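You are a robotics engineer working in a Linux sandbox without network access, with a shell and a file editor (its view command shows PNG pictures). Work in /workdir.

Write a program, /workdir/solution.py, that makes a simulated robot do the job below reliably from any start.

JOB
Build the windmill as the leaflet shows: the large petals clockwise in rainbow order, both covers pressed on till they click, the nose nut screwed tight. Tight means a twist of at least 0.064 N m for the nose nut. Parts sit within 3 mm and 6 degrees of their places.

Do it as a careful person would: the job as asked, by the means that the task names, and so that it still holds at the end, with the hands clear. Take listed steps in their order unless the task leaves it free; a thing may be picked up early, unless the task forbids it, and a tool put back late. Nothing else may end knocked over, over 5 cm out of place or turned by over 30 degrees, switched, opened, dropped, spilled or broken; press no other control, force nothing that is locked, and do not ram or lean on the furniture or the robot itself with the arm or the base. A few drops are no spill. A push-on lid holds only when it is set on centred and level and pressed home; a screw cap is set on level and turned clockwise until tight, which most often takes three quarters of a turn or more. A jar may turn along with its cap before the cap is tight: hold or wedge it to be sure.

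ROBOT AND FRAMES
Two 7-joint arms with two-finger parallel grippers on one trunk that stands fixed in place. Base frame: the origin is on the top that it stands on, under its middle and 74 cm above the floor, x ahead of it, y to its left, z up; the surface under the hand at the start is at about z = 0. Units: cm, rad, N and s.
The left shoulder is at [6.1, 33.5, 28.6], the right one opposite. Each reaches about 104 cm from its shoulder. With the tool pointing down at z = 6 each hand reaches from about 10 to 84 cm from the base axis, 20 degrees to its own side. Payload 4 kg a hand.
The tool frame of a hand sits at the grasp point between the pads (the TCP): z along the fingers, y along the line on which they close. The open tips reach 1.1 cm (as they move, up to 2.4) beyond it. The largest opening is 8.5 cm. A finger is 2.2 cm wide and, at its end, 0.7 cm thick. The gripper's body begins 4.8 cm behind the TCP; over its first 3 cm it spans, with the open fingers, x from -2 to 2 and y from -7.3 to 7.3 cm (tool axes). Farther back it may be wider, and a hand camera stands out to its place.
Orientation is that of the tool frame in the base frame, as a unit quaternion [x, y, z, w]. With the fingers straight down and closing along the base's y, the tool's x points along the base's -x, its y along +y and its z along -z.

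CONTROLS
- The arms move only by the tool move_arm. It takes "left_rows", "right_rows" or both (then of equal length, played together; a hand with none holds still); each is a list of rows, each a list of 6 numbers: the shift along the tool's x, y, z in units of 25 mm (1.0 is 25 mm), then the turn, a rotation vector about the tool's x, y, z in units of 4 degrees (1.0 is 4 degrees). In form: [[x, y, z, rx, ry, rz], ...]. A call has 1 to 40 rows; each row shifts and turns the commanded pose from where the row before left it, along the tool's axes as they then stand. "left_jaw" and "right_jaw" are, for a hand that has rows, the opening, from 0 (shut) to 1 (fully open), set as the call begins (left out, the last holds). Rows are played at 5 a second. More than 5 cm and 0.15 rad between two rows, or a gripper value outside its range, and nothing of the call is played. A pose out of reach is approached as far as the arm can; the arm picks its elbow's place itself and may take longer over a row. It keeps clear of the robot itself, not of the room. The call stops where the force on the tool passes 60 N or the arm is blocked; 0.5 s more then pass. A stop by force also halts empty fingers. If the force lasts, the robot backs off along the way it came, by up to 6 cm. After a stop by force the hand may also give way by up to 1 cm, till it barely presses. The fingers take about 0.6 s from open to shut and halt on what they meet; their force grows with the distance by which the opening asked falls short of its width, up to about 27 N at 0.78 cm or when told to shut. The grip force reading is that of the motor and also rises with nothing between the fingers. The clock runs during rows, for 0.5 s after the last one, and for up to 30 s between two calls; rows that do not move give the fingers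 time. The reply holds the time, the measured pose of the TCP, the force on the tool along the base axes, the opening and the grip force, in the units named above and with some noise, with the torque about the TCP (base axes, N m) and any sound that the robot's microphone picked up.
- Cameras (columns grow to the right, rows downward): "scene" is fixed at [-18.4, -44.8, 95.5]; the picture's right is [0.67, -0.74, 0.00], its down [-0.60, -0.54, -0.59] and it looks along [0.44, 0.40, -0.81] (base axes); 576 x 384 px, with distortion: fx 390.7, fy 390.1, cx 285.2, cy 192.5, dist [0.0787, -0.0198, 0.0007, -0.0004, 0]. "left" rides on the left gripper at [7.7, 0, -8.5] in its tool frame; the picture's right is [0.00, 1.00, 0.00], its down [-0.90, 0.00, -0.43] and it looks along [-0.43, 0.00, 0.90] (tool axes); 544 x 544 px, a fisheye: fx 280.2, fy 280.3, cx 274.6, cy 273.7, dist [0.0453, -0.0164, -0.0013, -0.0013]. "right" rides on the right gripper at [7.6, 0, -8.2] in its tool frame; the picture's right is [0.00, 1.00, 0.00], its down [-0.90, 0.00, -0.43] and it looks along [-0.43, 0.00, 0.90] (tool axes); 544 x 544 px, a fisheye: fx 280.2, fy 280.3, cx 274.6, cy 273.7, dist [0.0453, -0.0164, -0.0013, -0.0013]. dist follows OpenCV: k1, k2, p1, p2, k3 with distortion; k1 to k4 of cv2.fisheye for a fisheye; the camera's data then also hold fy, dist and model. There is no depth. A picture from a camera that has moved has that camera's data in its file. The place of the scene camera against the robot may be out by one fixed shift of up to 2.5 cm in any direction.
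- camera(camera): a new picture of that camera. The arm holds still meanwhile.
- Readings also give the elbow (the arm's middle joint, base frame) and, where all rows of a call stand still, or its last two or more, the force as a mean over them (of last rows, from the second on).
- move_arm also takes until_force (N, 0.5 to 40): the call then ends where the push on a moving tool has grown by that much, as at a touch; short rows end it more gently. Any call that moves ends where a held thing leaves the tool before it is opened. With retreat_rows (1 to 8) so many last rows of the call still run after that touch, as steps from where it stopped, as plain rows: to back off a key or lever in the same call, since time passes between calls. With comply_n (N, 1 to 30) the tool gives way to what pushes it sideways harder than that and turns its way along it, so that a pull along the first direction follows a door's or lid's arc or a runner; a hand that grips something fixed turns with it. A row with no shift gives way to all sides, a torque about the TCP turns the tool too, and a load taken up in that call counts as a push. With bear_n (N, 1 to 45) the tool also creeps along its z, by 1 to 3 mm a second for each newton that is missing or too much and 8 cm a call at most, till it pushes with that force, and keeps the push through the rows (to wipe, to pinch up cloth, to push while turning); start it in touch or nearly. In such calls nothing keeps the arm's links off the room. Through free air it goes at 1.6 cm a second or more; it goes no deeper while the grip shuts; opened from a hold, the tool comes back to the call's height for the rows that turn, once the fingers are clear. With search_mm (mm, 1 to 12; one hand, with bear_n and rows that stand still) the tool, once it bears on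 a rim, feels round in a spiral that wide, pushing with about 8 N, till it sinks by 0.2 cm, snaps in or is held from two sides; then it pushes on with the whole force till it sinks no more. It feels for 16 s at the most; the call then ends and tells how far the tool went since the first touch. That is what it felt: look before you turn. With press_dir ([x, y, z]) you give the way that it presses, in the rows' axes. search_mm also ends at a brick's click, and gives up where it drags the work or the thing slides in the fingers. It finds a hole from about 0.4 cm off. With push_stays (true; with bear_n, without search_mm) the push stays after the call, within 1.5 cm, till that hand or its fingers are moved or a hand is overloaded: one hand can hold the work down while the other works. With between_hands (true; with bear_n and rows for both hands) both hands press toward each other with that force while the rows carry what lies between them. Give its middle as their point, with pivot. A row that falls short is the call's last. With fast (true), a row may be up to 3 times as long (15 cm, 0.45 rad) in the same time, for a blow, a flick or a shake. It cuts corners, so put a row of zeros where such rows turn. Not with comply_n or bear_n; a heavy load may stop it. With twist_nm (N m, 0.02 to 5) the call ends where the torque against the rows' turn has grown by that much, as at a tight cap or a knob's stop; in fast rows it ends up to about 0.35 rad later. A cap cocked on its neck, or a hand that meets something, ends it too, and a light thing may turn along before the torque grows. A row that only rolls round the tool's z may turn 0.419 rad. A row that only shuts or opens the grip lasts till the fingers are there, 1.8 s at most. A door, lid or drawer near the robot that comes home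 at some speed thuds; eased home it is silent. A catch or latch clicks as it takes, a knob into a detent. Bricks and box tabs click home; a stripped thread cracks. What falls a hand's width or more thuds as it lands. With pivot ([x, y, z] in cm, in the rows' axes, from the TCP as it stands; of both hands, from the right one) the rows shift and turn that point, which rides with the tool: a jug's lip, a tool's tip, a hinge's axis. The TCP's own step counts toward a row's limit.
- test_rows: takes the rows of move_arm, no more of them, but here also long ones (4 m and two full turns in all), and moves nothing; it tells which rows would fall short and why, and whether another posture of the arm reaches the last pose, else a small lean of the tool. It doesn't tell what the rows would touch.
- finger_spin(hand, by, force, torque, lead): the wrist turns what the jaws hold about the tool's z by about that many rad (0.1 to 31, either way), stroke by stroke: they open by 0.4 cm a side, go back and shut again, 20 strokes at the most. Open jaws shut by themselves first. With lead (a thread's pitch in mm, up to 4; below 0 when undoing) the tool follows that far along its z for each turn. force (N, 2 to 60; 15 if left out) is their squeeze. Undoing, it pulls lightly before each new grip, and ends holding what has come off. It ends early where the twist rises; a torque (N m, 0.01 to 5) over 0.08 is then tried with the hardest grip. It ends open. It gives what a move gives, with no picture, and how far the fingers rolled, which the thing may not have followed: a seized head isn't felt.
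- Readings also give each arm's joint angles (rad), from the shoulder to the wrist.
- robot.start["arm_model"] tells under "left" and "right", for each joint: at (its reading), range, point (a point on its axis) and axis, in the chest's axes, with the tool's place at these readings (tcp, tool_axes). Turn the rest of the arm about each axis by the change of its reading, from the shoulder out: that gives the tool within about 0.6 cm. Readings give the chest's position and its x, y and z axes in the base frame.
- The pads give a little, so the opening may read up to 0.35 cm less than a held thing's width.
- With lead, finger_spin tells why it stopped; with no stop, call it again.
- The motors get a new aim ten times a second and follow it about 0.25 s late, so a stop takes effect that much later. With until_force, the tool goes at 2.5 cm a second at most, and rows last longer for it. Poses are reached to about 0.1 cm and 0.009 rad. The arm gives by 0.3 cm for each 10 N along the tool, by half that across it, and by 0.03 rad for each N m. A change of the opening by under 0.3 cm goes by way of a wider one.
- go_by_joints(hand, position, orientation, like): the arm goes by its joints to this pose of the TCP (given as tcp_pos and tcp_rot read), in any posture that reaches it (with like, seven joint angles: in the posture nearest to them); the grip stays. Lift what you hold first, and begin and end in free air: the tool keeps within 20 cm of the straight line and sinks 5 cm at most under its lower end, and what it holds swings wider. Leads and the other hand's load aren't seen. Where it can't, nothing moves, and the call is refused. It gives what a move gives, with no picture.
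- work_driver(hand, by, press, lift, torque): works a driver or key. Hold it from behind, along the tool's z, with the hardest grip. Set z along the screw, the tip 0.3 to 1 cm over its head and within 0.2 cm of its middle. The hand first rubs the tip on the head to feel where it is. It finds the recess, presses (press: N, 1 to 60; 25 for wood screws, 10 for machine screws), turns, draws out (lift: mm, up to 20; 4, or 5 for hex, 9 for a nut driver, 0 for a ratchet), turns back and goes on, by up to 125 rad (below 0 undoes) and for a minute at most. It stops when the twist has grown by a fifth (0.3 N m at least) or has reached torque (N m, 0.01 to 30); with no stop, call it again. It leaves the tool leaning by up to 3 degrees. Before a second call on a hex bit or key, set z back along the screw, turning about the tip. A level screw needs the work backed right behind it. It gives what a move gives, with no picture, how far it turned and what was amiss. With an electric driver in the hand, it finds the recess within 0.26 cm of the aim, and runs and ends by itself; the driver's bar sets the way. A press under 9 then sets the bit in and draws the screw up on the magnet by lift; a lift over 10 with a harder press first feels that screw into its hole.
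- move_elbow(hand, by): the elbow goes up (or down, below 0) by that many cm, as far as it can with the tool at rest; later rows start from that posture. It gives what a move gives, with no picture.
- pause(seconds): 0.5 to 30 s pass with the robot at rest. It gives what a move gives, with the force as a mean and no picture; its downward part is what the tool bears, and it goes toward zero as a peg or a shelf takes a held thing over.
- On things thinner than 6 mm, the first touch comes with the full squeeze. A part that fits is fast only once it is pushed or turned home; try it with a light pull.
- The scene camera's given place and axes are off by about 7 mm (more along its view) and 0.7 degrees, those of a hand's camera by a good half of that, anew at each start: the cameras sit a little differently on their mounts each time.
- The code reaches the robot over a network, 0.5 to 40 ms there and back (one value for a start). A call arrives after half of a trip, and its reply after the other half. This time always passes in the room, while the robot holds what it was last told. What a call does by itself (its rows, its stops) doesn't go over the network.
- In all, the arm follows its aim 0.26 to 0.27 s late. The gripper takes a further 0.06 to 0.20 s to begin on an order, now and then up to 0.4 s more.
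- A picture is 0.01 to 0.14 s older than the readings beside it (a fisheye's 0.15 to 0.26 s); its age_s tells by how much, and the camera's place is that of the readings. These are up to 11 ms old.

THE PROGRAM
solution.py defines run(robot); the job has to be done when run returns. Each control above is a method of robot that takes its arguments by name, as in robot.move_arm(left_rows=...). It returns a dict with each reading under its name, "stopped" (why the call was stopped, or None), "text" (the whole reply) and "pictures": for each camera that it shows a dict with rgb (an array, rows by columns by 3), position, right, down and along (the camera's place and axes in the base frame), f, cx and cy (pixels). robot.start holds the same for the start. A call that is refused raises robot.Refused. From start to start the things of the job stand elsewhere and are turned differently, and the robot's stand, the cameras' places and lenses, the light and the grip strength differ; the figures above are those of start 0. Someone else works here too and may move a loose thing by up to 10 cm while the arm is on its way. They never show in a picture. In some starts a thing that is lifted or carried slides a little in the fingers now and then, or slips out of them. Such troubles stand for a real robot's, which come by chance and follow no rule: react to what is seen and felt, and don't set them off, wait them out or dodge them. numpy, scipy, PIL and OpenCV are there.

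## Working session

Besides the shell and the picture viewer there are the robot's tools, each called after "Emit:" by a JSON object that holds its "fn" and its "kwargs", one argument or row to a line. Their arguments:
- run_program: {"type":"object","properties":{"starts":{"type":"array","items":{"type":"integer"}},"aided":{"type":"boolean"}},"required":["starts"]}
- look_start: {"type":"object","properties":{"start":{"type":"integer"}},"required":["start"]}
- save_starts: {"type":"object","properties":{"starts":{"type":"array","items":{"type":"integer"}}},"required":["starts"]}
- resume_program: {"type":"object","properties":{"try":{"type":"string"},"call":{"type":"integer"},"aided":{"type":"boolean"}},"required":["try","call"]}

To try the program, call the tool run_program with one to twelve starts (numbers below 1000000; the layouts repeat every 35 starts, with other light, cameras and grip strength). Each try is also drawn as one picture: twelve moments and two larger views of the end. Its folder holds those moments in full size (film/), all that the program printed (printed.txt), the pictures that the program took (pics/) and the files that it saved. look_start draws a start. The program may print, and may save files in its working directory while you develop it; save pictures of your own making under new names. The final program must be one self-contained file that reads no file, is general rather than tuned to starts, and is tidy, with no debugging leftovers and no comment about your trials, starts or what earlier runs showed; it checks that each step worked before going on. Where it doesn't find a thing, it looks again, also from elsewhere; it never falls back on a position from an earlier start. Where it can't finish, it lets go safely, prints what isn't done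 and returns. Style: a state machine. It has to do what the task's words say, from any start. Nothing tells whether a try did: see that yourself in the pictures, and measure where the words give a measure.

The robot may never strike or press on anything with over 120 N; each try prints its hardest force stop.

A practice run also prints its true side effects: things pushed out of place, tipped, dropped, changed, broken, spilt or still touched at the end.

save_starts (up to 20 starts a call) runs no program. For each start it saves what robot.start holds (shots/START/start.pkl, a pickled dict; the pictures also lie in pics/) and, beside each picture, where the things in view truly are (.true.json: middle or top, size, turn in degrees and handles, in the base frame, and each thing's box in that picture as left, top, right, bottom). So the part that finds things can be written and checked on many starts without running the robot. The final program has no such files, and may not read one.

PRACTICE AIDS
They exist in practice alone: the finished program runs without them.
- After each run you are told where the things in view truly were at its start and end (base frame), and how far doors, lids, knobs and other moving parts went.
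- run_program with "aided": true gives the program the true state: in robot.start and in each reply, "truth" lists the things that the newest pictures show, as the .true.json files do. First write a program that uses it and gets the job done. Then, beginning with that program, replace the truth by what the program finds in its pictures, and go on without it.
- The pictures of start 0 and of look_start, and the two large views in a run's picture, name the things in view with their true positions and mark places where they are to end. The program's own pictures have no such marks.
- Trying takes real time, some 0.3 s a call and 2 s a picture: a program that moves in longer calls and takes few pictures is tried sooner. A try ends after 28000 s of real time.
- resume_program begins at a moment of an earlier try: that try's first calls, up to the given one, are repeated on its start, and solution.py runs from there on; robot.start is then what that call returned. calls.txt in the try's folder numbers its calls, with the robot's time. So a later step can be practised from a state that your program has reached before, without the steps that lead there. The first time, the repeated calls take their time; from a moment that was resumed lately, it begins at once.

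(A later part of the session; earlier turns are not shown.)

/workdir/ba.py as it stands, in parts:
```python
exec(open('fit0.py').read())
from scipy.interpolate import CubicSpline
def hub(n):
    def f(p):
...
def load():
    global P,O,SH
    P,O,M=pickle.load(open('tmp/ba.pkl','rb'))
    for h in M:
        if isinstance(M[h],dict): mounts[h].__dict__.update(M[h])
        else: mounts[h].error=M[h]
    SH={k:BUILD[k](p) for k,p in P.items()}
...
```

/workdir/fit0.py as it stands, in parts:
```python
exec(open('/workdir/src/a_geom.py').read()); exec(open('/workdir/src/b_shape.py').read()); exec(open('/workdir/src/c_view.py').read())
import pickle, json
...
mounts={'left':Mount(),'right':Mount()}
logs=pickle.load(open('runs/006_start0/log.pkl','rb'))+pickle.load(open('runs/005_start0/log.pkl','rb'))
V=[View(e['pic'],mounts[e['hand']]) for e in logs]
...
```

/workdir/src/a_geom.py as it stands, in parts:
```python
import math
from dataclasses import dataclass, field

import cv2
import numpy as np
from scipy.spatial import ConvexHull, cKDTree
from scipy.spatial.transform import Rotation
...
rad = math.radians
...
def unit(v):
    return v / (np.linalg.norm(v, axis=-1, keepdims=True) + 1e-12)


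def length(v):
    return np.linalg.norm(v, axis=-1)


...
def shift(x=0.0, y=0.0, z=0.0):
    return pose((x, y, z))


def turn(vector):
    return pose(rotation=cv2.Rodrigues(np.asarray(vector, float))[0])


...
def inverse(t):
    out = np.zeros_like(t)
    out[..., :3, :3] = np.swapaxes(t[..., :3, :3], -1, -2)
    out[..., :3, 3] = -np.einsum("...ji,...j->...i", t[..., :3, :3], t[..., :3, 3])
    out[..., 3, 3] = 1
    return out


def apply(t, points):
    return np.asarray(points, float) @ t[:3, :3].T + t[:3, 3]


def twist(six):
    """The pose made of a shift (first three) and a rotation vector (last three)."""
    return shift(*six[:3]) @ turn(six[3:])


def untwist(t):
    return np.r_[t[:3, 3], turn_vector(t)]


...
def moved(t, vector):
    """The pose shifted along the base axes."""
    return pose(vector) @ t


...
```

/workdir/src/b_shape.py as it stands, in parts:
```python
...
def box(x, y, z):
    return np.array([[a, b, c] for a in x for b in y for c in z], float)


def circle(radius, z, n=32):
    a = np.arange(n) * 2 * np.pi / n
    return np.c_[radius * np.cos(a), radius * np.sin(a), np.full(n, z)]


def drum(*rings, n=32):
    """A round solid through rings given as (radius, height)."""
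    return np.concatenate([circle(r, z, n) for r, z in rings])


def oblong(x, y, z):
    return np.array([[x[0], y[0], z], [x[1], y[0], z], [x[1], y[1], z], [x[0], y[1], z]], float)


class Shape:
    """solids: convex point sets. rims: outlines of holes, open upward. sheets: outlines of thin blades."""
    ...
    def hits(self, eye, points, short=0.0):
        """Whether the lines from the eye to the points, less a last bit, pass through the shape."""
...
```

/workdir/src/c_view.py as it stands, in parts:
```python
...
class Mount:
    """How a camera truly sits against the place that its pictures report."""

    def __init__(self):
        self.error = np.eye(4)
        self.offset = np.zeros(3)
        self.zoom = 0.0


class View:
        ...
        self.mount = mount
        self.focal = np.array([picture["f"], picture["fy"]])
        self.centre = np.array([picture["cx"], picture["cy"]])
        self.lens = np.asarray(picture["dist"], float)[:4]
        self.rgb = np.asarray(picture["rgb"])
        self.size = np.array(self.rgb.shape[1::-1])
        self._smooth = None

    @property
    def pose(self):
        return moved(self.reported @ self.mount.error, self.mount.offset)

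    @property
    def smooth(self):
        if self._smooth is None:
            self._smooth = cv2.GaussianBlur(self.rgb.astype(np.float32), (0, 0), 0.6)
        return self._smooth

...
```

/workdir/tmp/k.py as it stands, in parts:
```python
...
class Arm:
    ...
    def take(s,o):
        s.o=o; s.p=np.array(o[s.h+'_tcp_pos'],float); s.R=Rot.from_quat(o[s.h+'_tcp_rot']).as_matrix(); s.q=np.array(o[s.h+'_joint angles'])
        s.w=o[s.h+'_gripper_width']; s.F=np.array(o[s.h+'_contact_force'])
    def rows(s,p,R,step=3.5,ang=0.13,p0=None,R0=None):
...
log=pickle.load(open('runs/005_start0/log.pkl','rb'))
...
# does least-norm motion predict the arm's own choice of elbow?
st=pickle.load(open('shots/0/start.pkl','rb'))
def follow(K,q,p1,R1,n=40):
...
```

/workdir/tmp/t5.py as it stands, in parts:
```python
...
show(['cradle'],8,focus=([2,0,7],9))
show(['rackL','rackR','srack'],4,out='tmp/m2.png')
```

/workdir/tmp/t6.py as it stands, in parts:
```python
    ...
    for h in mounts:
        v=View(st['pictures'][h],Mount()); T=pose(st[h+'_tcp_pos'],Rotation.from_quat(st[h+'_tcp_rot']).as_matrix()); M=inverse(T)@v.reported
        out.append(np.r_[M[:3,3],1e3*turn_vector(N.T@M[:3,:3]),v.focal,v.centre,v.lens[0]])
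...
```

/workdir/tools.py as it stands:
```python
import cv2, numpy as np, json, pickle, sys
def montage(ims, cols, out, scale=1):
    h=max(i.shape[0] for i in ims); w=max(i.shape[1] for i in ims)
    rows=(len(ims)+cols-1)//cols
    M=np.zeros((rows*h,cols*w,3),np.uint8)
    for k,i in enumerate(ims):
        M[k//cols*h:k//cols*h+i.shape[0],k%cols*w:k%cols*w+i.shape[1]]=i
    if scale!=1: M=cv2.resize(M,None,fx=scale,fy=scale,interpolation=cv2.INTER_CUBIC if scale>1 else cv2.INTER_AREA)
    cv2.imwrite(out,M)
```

View /workdir/tmp/m.png

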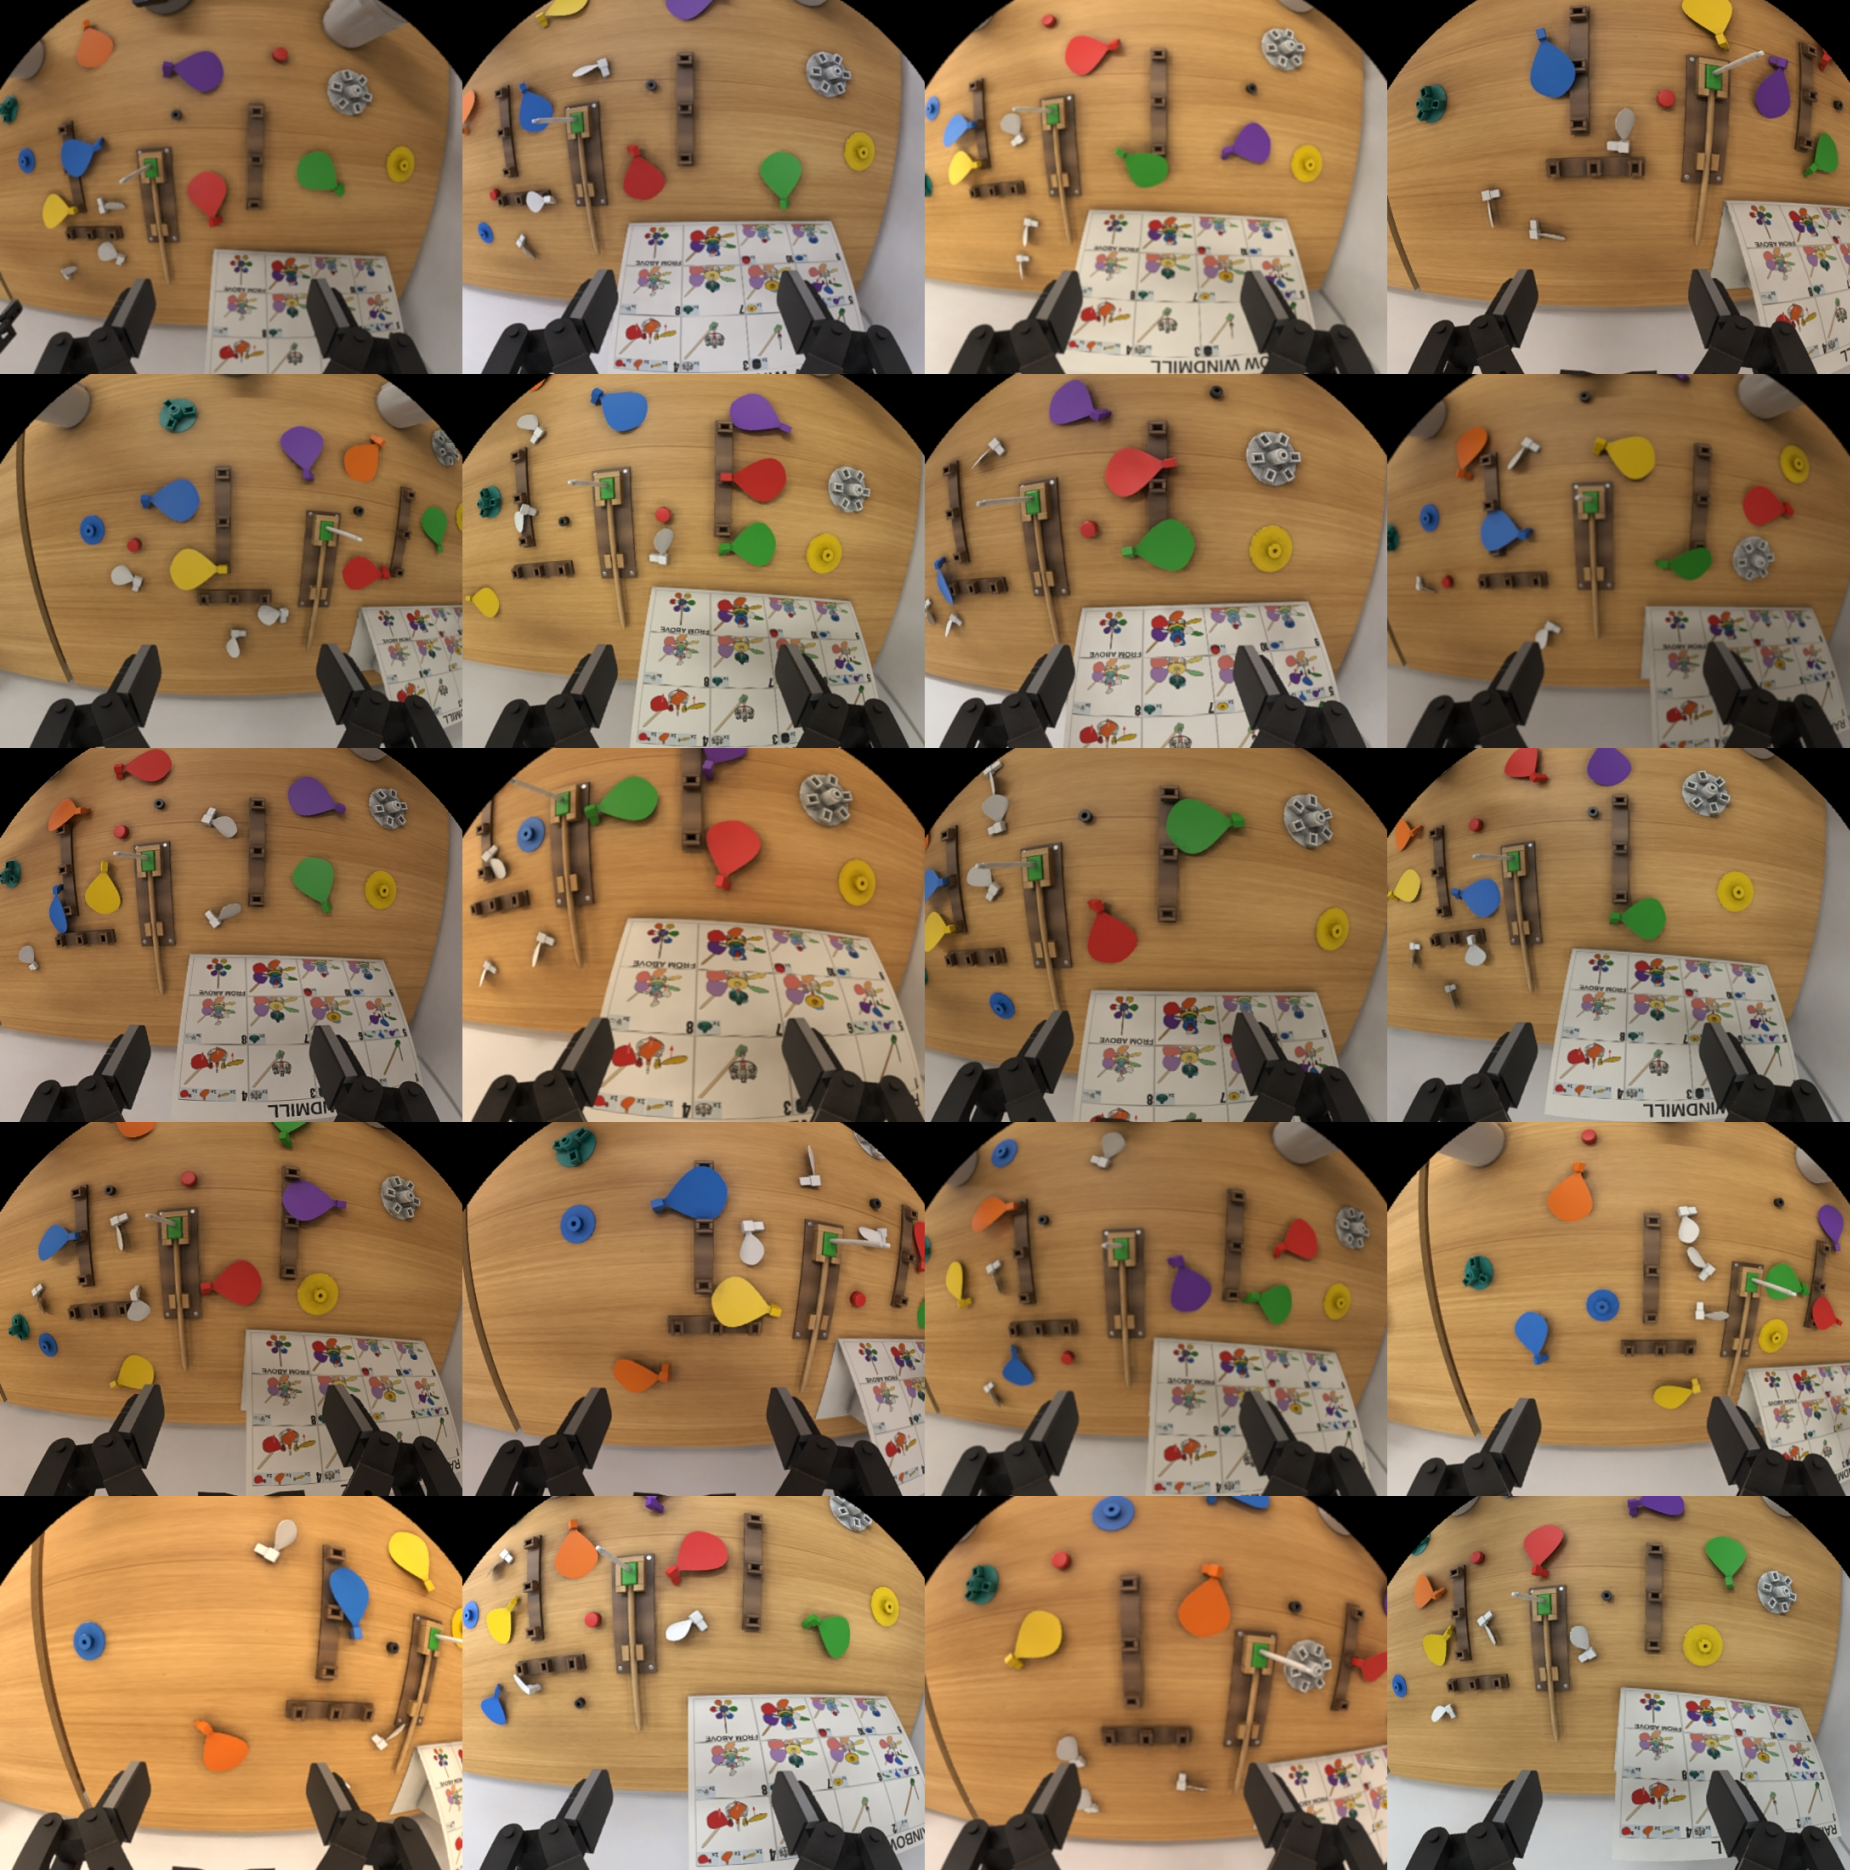

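```bash
cd /workdir && python3 - <<'E'
s=open('src/b_shape.py').read()
s=s.replace('''    @property
    def cloud(self):''','''    def distances(self, points):
        """A lower bound on the distance from each point to the shape, below zero inside it."""
        heights = points @ self.planes[:, :3].T + self.planes[:, 3]
        return np.maximum.reduceat(heights, self.first_plane, axis=-1).min(-1)

    @property
    def cloud(self):''')
open('src/b_shape.py','w').write(s)
s=open('src/a_geom.py').read()
s=s.replace('''import math
from dataclasses import dataclass, field
''','''import itertools
import math
from dataclasses import dataclass, field
from functools import cached_property, lru_cache
''').replace('from scipy.spatial import','from scipy.interpolate import CubicSpline\nfrom scipy.spatial import')
open('src/a_geom.py','w').write(s)
E
cat > src/c_kit.py <<'E'


# ----------------------------------------------------------------------------------------------
# The kit, the things around it and the gripper
# ----------------------------------------------------------------------------------------------

BORE = 0.38
AXLE_TOP, AXLE_SHOULDER, AXLE_FOOT = 15.28, 14.24, 2.6
SOCKET_TOP, BOSS_TOP = 1.98, 3.5
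PEG_LENGTH, HEAD_TOP, HEAD_WIDTH = 1.72, 1.45, 1.13


def socket_poses(count, radius):
    return [turn(Z * 2 * np.pi * k / count) @ shift(radius, 0, SOCKET_TOP) for k in range(count)]


def hub_shape(radius, sockets):
    solids = [drum((radius, 0), (radius, 0.3), n=48), drum((1.1, 0.3), (1.1, BOSS_TOP)),
              drum((0.6, BOSS_TOP), (0.6, 4.05), n=24)]
    solids += [apply(s, box((-0.93, 0.93), (-0.73, 0.73), (0.3 - SOCKET_TOP, 0))) for s in sockets]
    mouths = [apply(s, oblong((-0.645, 0.645), (-0.445, 0.445), 0)) for s in sockets]
    return Shape(solids, rims=[circle(BORE, 4.05, 16)] + mouths)


def cover_shape(radius):
    return Shape([drum((radius, 0), (radius, 0.3), n=48), drum((1.18, 0.3), (1.18, 1.5))], [circle(BORE, 1.5, 16)])


def petal_shape(root, span, height, pitch, widths, bulges):
    """A head with a peg under it, and a pitched blade along x."""
    x = root + span * np.array([0, .05, .12, .2, .3, .42, .54, .66, .77, .86, .93, .975, 1])
    half = np.c_[x, np.r_[widths, 0], bulges]
    knots = np.r_[half, half[-2::-1] * [1, -1, 1]]
    run = np.r_[0, np.cumsum(length(np.diff(knots, axis=0)))]
    outline = CubicSpline(run, knots)(np.interp(np.arange(0, len(run) - 0.99, 1 / 3), np.arange(len(run)), run))
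    head = box((-0.78, 0.78), (-HEAD_WIDTH / 2, HEAD_WIDTH / 2), (0, HEAD_TOP))
    peg = np.r_[box((-0.6, 0.6), (-0.39, 0.39), (0.15 - PEG_LENGTH, 0)), oblong((-0.48, 0.48), (-0.27, 0.27), -PEG_LENGTH)]
    return Shape([head, peg], sheets=[apply(shift(z=height) @ turn(X * pitch), outline)])


def rack_solids(place, half, spacing):
    solids = [box((-half, half), (-1.38, 1.38), (0, 0.73))]
    solids += [box((k * spacing - 0.91, k * spacing + 0.91), (-1.135, 1.135), (0.73, 2.45)) for k in (-1, 0, 1)]
    return [apply(place, s) for s in solids]


LARGE_SOCKETS, SMALL_SOCKETS = socket_poses(6, 3.2), socket_poses(3, 2.3)
COLLAR = Shape([drum((0.9, 0), (0.9, 1.4))], [circle(BORE, 1.4, 16)])
LARGE_HUB, SMALL_HUB = hub_shape(4.4, LARGE_SOCKETS), hub_shape(3.5, SMALL_SOCKETS)
LARGE_COVER, SMALL_COVER = cover_shape(4.0), cover_shape(3.1)
NUT = Shape([drum((1.3, 0), (1.3, 1.1)), drum((1.17, 1.1), (1.17, 1.8))])
LARGE_PETAL = petal_shape(
    0.786, 9.095, 0.866, 0.493, [.56, .66, 1.115, 1.756, 2.494, 3.246, 3.75, 3.884, 3.553, 2.861, 1.96, 1.047],
    [-.07, -.083, -.077, -.045, .016, .091, .145, .158, .121, .051, -.02, -.083, -.115])
SMALL_PETAL = petal_shape(
    0.65, 5.06, 0.8, -0.5, [.32, .515, .66, 1.008, 1.462, 1.895, 2.218, 2.31, 2.118, 1.715, 1.175, .62],
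    [-.03, -.05, -.013, -.014, .016, .065, .08, .086, .07, .054, .007, -.02, -.022])

AXLE = Shape([drum((0.35, AXLE_FOOT), (0.35, AXLE_SHOULDER), n=16), drum((0.25, AXLE_SHOULDER), (0.25, AXLE_TOP), n=16)])
CRADLE = Shape([
    box((-2.6, 17), (-3.47, 3.47), (0, 0.58)), box((-2.18, 3.39), (-2.2, 2.2), (0.58, 2.39)),
    box((-1.2, 2.3), (-1.2, 1.2), (0.58, AXLE_FOOT)),
    apply(shift(z=1.65) @ turn(Y * np.pi / 2), drum((0.5, 2.3), (0.5, 25), (0.1, 27.3), n=16)),
    box((12, 14.5), (0.64, 1.74), (0.58, 2.1)), box((12, 14.5), (-1.74, -0.64), (0.58, 2.1))], spacing=0.25)
LARGE_RACK = Shape(rack_solids(np.eye(4), 10.08, 8.5), spacing=0.25)
SMALL_RACK = Shape(rack_solids(np.eye(4), 7.5, 6.0), spacing=0.25)
LEAFLET = Shape([np.r_[oblong((-9.65, 9.65), (-21, 21), 0), oblong((-0.1, 0.1), (-21, 21), 26.5)]], spacing=0.7)

FULL_OPENING = 8.5


def finger_reach(opening):
    """How far the fingertips reach beyond the TCP."""
    return math.sqrt(5.75 ** 2 - (opening / 2 - 0.57) ** 2) - 3.3


def link(half_width, *joints):
    """A flat link around joints given as (y, z, radius)."""
    a = np.arange(8) * np.pi / 4
    return np.array([[x, y + r * np.cos(t), z + r * np.sin(t)]
                     for x in (-half_width, half_width) for y, z, r in joints for t in a])


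@lru_cache(maxsize=None)
def _gripper(opening):
    y, tip = opening / 2, finger_reach(opening)
    knuckle, heel = np.array([y + 0.75, tip - 4.45]), np.array([y + 2.55, tip - 5.1])
    crank = 0.8 * (1 - opening / FULL_OPENING) - 0.12
    driver = np.array([3.06 + 3.17 * math.cos(crank), -8.35 + 3.17 * math.sin(crank)])
    finger = [box((-1.1, 1.1), (y, y + 0.7), (tip - 3.75, tip)),
              np.r_[box((-0.8, 0.8), (y + 0.7, y + 1.3), (tip - 3.75, tip - 1.0)),
                    oblong((-0.8, 0.8), (y + 0.7, y + 1.0), tip - 0.55)],
              link(1.4, (*knuckle, 0.7), (*heel, 0.5)), link(1.95, (*knuckle, 0.6), (1.32, -7.75, 0.65)),
              link(1.35, (*heel, 0.55), (*driver, 0.6)), link(0.7, (3.06, -8.35, 0.6), (*driver, 0.6))]
    body = [np.r_[box((-1.5, 1.5), (-1.9, 1.9), (-7, -6.3)), box((-2.1, 2.1), (-3.75, 3.75), (-9, -8)),
                  circle(3.75, -10.2, 16)],
            drum((3.75, -15), (3.75, -10.2), n=16), box((-5.3, -2.8), (-2.1, 2.1), (-11.7, -8.2))]
    behind = [box((6, 9.6), (-1.6, 1.6), (-11.3, -8.1)), box((3.5, 7), (-0.6, 0.6), (-12.6, -10)),
              box((3.5, 8), (-4.6, 4.6), (-16.5, -13)), drum((4.4, -24), (4.4, -15), n=12)]
    seen = finger + [s * [1, -1, 1] for s in finger] + body
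    return Shape(seen, spacing=0.3), Shape(seen + behind, spacing=9)


def gripper_in_view(opening):
    return _gripper(round(min(max(opening, 0), FULL_OPENING), 1))[0]


def gripper_bulk(opening):
    return _gripper(round(min(max(opening, 0), FULL_OPENING), 1))[1]
E
rm src/c_view.py
cat > src/d_view.py <<'E'


# ----------------------------------------------------------------------------------------------
# Pictures
# ----------------------------------------------------------------------------------------------

CAMERA_AXES = turn(-Y * rad(25.5)) @ turn(Z * np.pi / 2)


def tool_pose(reply, side):
    return pose(reply[side + "_tcp_pos"], Rotation.from_quat(reply[side + "_tcp_rot"]).as_matrix())


class Camera:
    """A fisheye hand camera: its lens, and where it sits on the tool."""

    def __init__(self, reply, side):
        picture = reply["pictures"][side]
        self.side = side
        self.focal = np.array([picture["f"], picture["fy"]])
        self.centre = np.array([picture["cx"], picture["cy"]])
        self.lens = np.asarray(picture["dist"], float)[:4]
        self.size = np.array(np.shape(picture["rgb"])[1::-1])
        self.mount = moved(CAMERA_AXES, apply(inverse(tool_pose(reply, side)), picture["position"]))
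        self.nominal = self.mount

    def _stretch(self, angle):
        return 1 + angle ** 2 * np.polyval(self.lens[::-1], angle ** 2)

    def pixels(self, local):
        side = np.hypot(local[..., 0], local[..., 1]) + 1e-9
        angle = np.minimum(np.arctan2(side, local[..., 2]), 1.45)
        return local[..., :2] * (angle * self._stretch(angle) / side)[..., None] * self.focal + self.centre

    def rays(self, pixels):
        flat = (np.asarray(pixels, float) - self.centre) / self.focal
        bent = length(flat) + 1e-9
        angle = bent
        for _ in range(6):
            angle = bent / self._stretch(angle)
        return np.concatenate([flat * (np.sin(angle) / bent)[..., None], np.cos(angle)[..., None]], -1)

    def inside(self, pixels, border=4):
        square = ((pixels > border) & (pixels < self.size - border)).all(-1)
        return square & (length((pixels - self.centre) / self.focal) < 1.06)


class View:
    """One picture, with the pose of the tool that carried the camera."""

    def __init__(self, reply, camera):
        picture = reply["pictures"][camera.side]
        u, _, vt = np.linalg.svd(np.array([picture["right"], picture["down"], picture["along"]], float).T)
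        self.camera = camera
        self.tool = pose(reply[camera.side + "_tcp_pos"], u @ vt @ CAMERA_AXES[:3, :3].T)
        self.opening = reply[camera.side + "_gripper_width"]
        self.rgb = np.asarray(picture["rgb"])

    @property
    def pose(self):
        return self.tool @ self.camera.mount

    @property
    def eye(self):
        return self.pose[:3, 3]

    @cached_property
    def smooth(self):
        return cv2.GaussianBlur(self.rgb.astype(np.float32), (0, 0), 0.6)

    def pixels(self, points):
        return self.camera.pixels(apply(inverse(self.pose), points))

    def rays(self, pixels):
        return self.camera.rays(pixels) @ self.pose[:3, :3].T

    def on_level(self, pixels, z):
        rays, eye = self.rays(pixels), self.eye
        return eye + rays * ((z - eye[2]) / np.minimum(rays[..., 2], -1e-3))[..., None]


def sample(image, pixels):
    flat = pixels.reshape(len(pixels), -1, 2).astype(np.float32)
    out = cv2.remap(image, flat[..., 0], flat[..., 1], cv2.INTER_LINEAR, borderMode=cv2.BORDER_REPLICATE)
    return out.reshape(pixels.shape[:-1] + image.shape[2:])
E
cat > dev.py <<'E'
import glob,pickle,json,time,sys,os
for f in sorted(glob.glob('/workdir/src/*.py')): exec(compile(open(f).read(),f,'exec'))
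from tools import montage
np.set_printoptions(precision=3,suppress=True,linewidth=190)
E
cat > tmp/v.py <<'E'
exec(open('dev.py').read())
logs=pickle.load(open('runs/006_start0/log.pkl','rb'))+pickle.load(open('runs/005_start0/log.pkl','rb'))
st=pickle.load(open('shots/0/start.pkl','rb'))
cams={h:Camera(st,h) for h in ('left','right')}
print(untwist(cams['left'].mount))
cams['left'].mount=twist([8.32,0.15,-8.78,-0.3545,-0.351,1.5425]); cams['right'].mount=twist([7.9,-0.616,-9.42,-0.353,-0.3445,1.5355])
def mk(e):
    h=e['hand']; return View({'pictures':{h:e['pic']},h+'_tcp_pos':e['p'],h+'_gripper_width':e['poses'][h][2] if 'poses' in e else 8.5},cams[h])
def edges(shape,T,v):
    eye=apply(inverse(T),v.eye); to=unit(eye-shape.points)
    d1=(to*shape.normals[0]).sum(1); d2=(to*shape.normals[1]).sum(1)
    i=np.flatnonzero((d1*d2<0)|shape.sharp&(d1>0)&(d2>0)); i=i[~shape.hits(eye,shape.points[i],.1)]
    return v.pixels(apply(T,shape.points[i]))
def over(v,shape,T,roi,z):
    im=cv2.resize(v.rgb[roi[1]:roi[3],roi[0]:roi[2],::-1],None,fx=z,fy=z,interpolation=cv2.INTER_CUBIC); im=(255*(im/255)**.55).astype(np.uint8)
    for p in (edges(shape,T,v)-roi[:2]+.5)*z-.5: cv2.circle(im,(int(p[0]*8),int(p[1]*8)),10,(255,0,255),-1,cv2.LINE_AA,3)
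    return im
ims=[]
for k in (5,7,11,13):
    v=mk(logs[k]); print(v.opening); ims.append(over(v,Shape(gripper_in_view(v.opening).solids,spacing=.08),v.tool,np.array([0,280,544,544]),1.8))
montage(ims,2,'tmp/m.png')
ims=[]
for k in (0,1,2,3,4,8):
    v=mk(logs[k]); p,R,w=logs[k]['poses']['left']; c=v.pixels(apply(pose(p,R),[0,0,-6])).astype(int); ims.append(over(v,Shape(gripper_bulk(w).solids,spacing=.15),pose(p,R),np.r_[np.clip(c-125,0,294),np.clip(c-125,0,294)+250],2.6))
montage(ims,3,'tmp/m2.png')
E
python3 tmp/v.py
```

```text
[ 7.63   0.01  -8.45  -0.349 -0.349  1.542]
4.25
1.29
8.52
8.52
```

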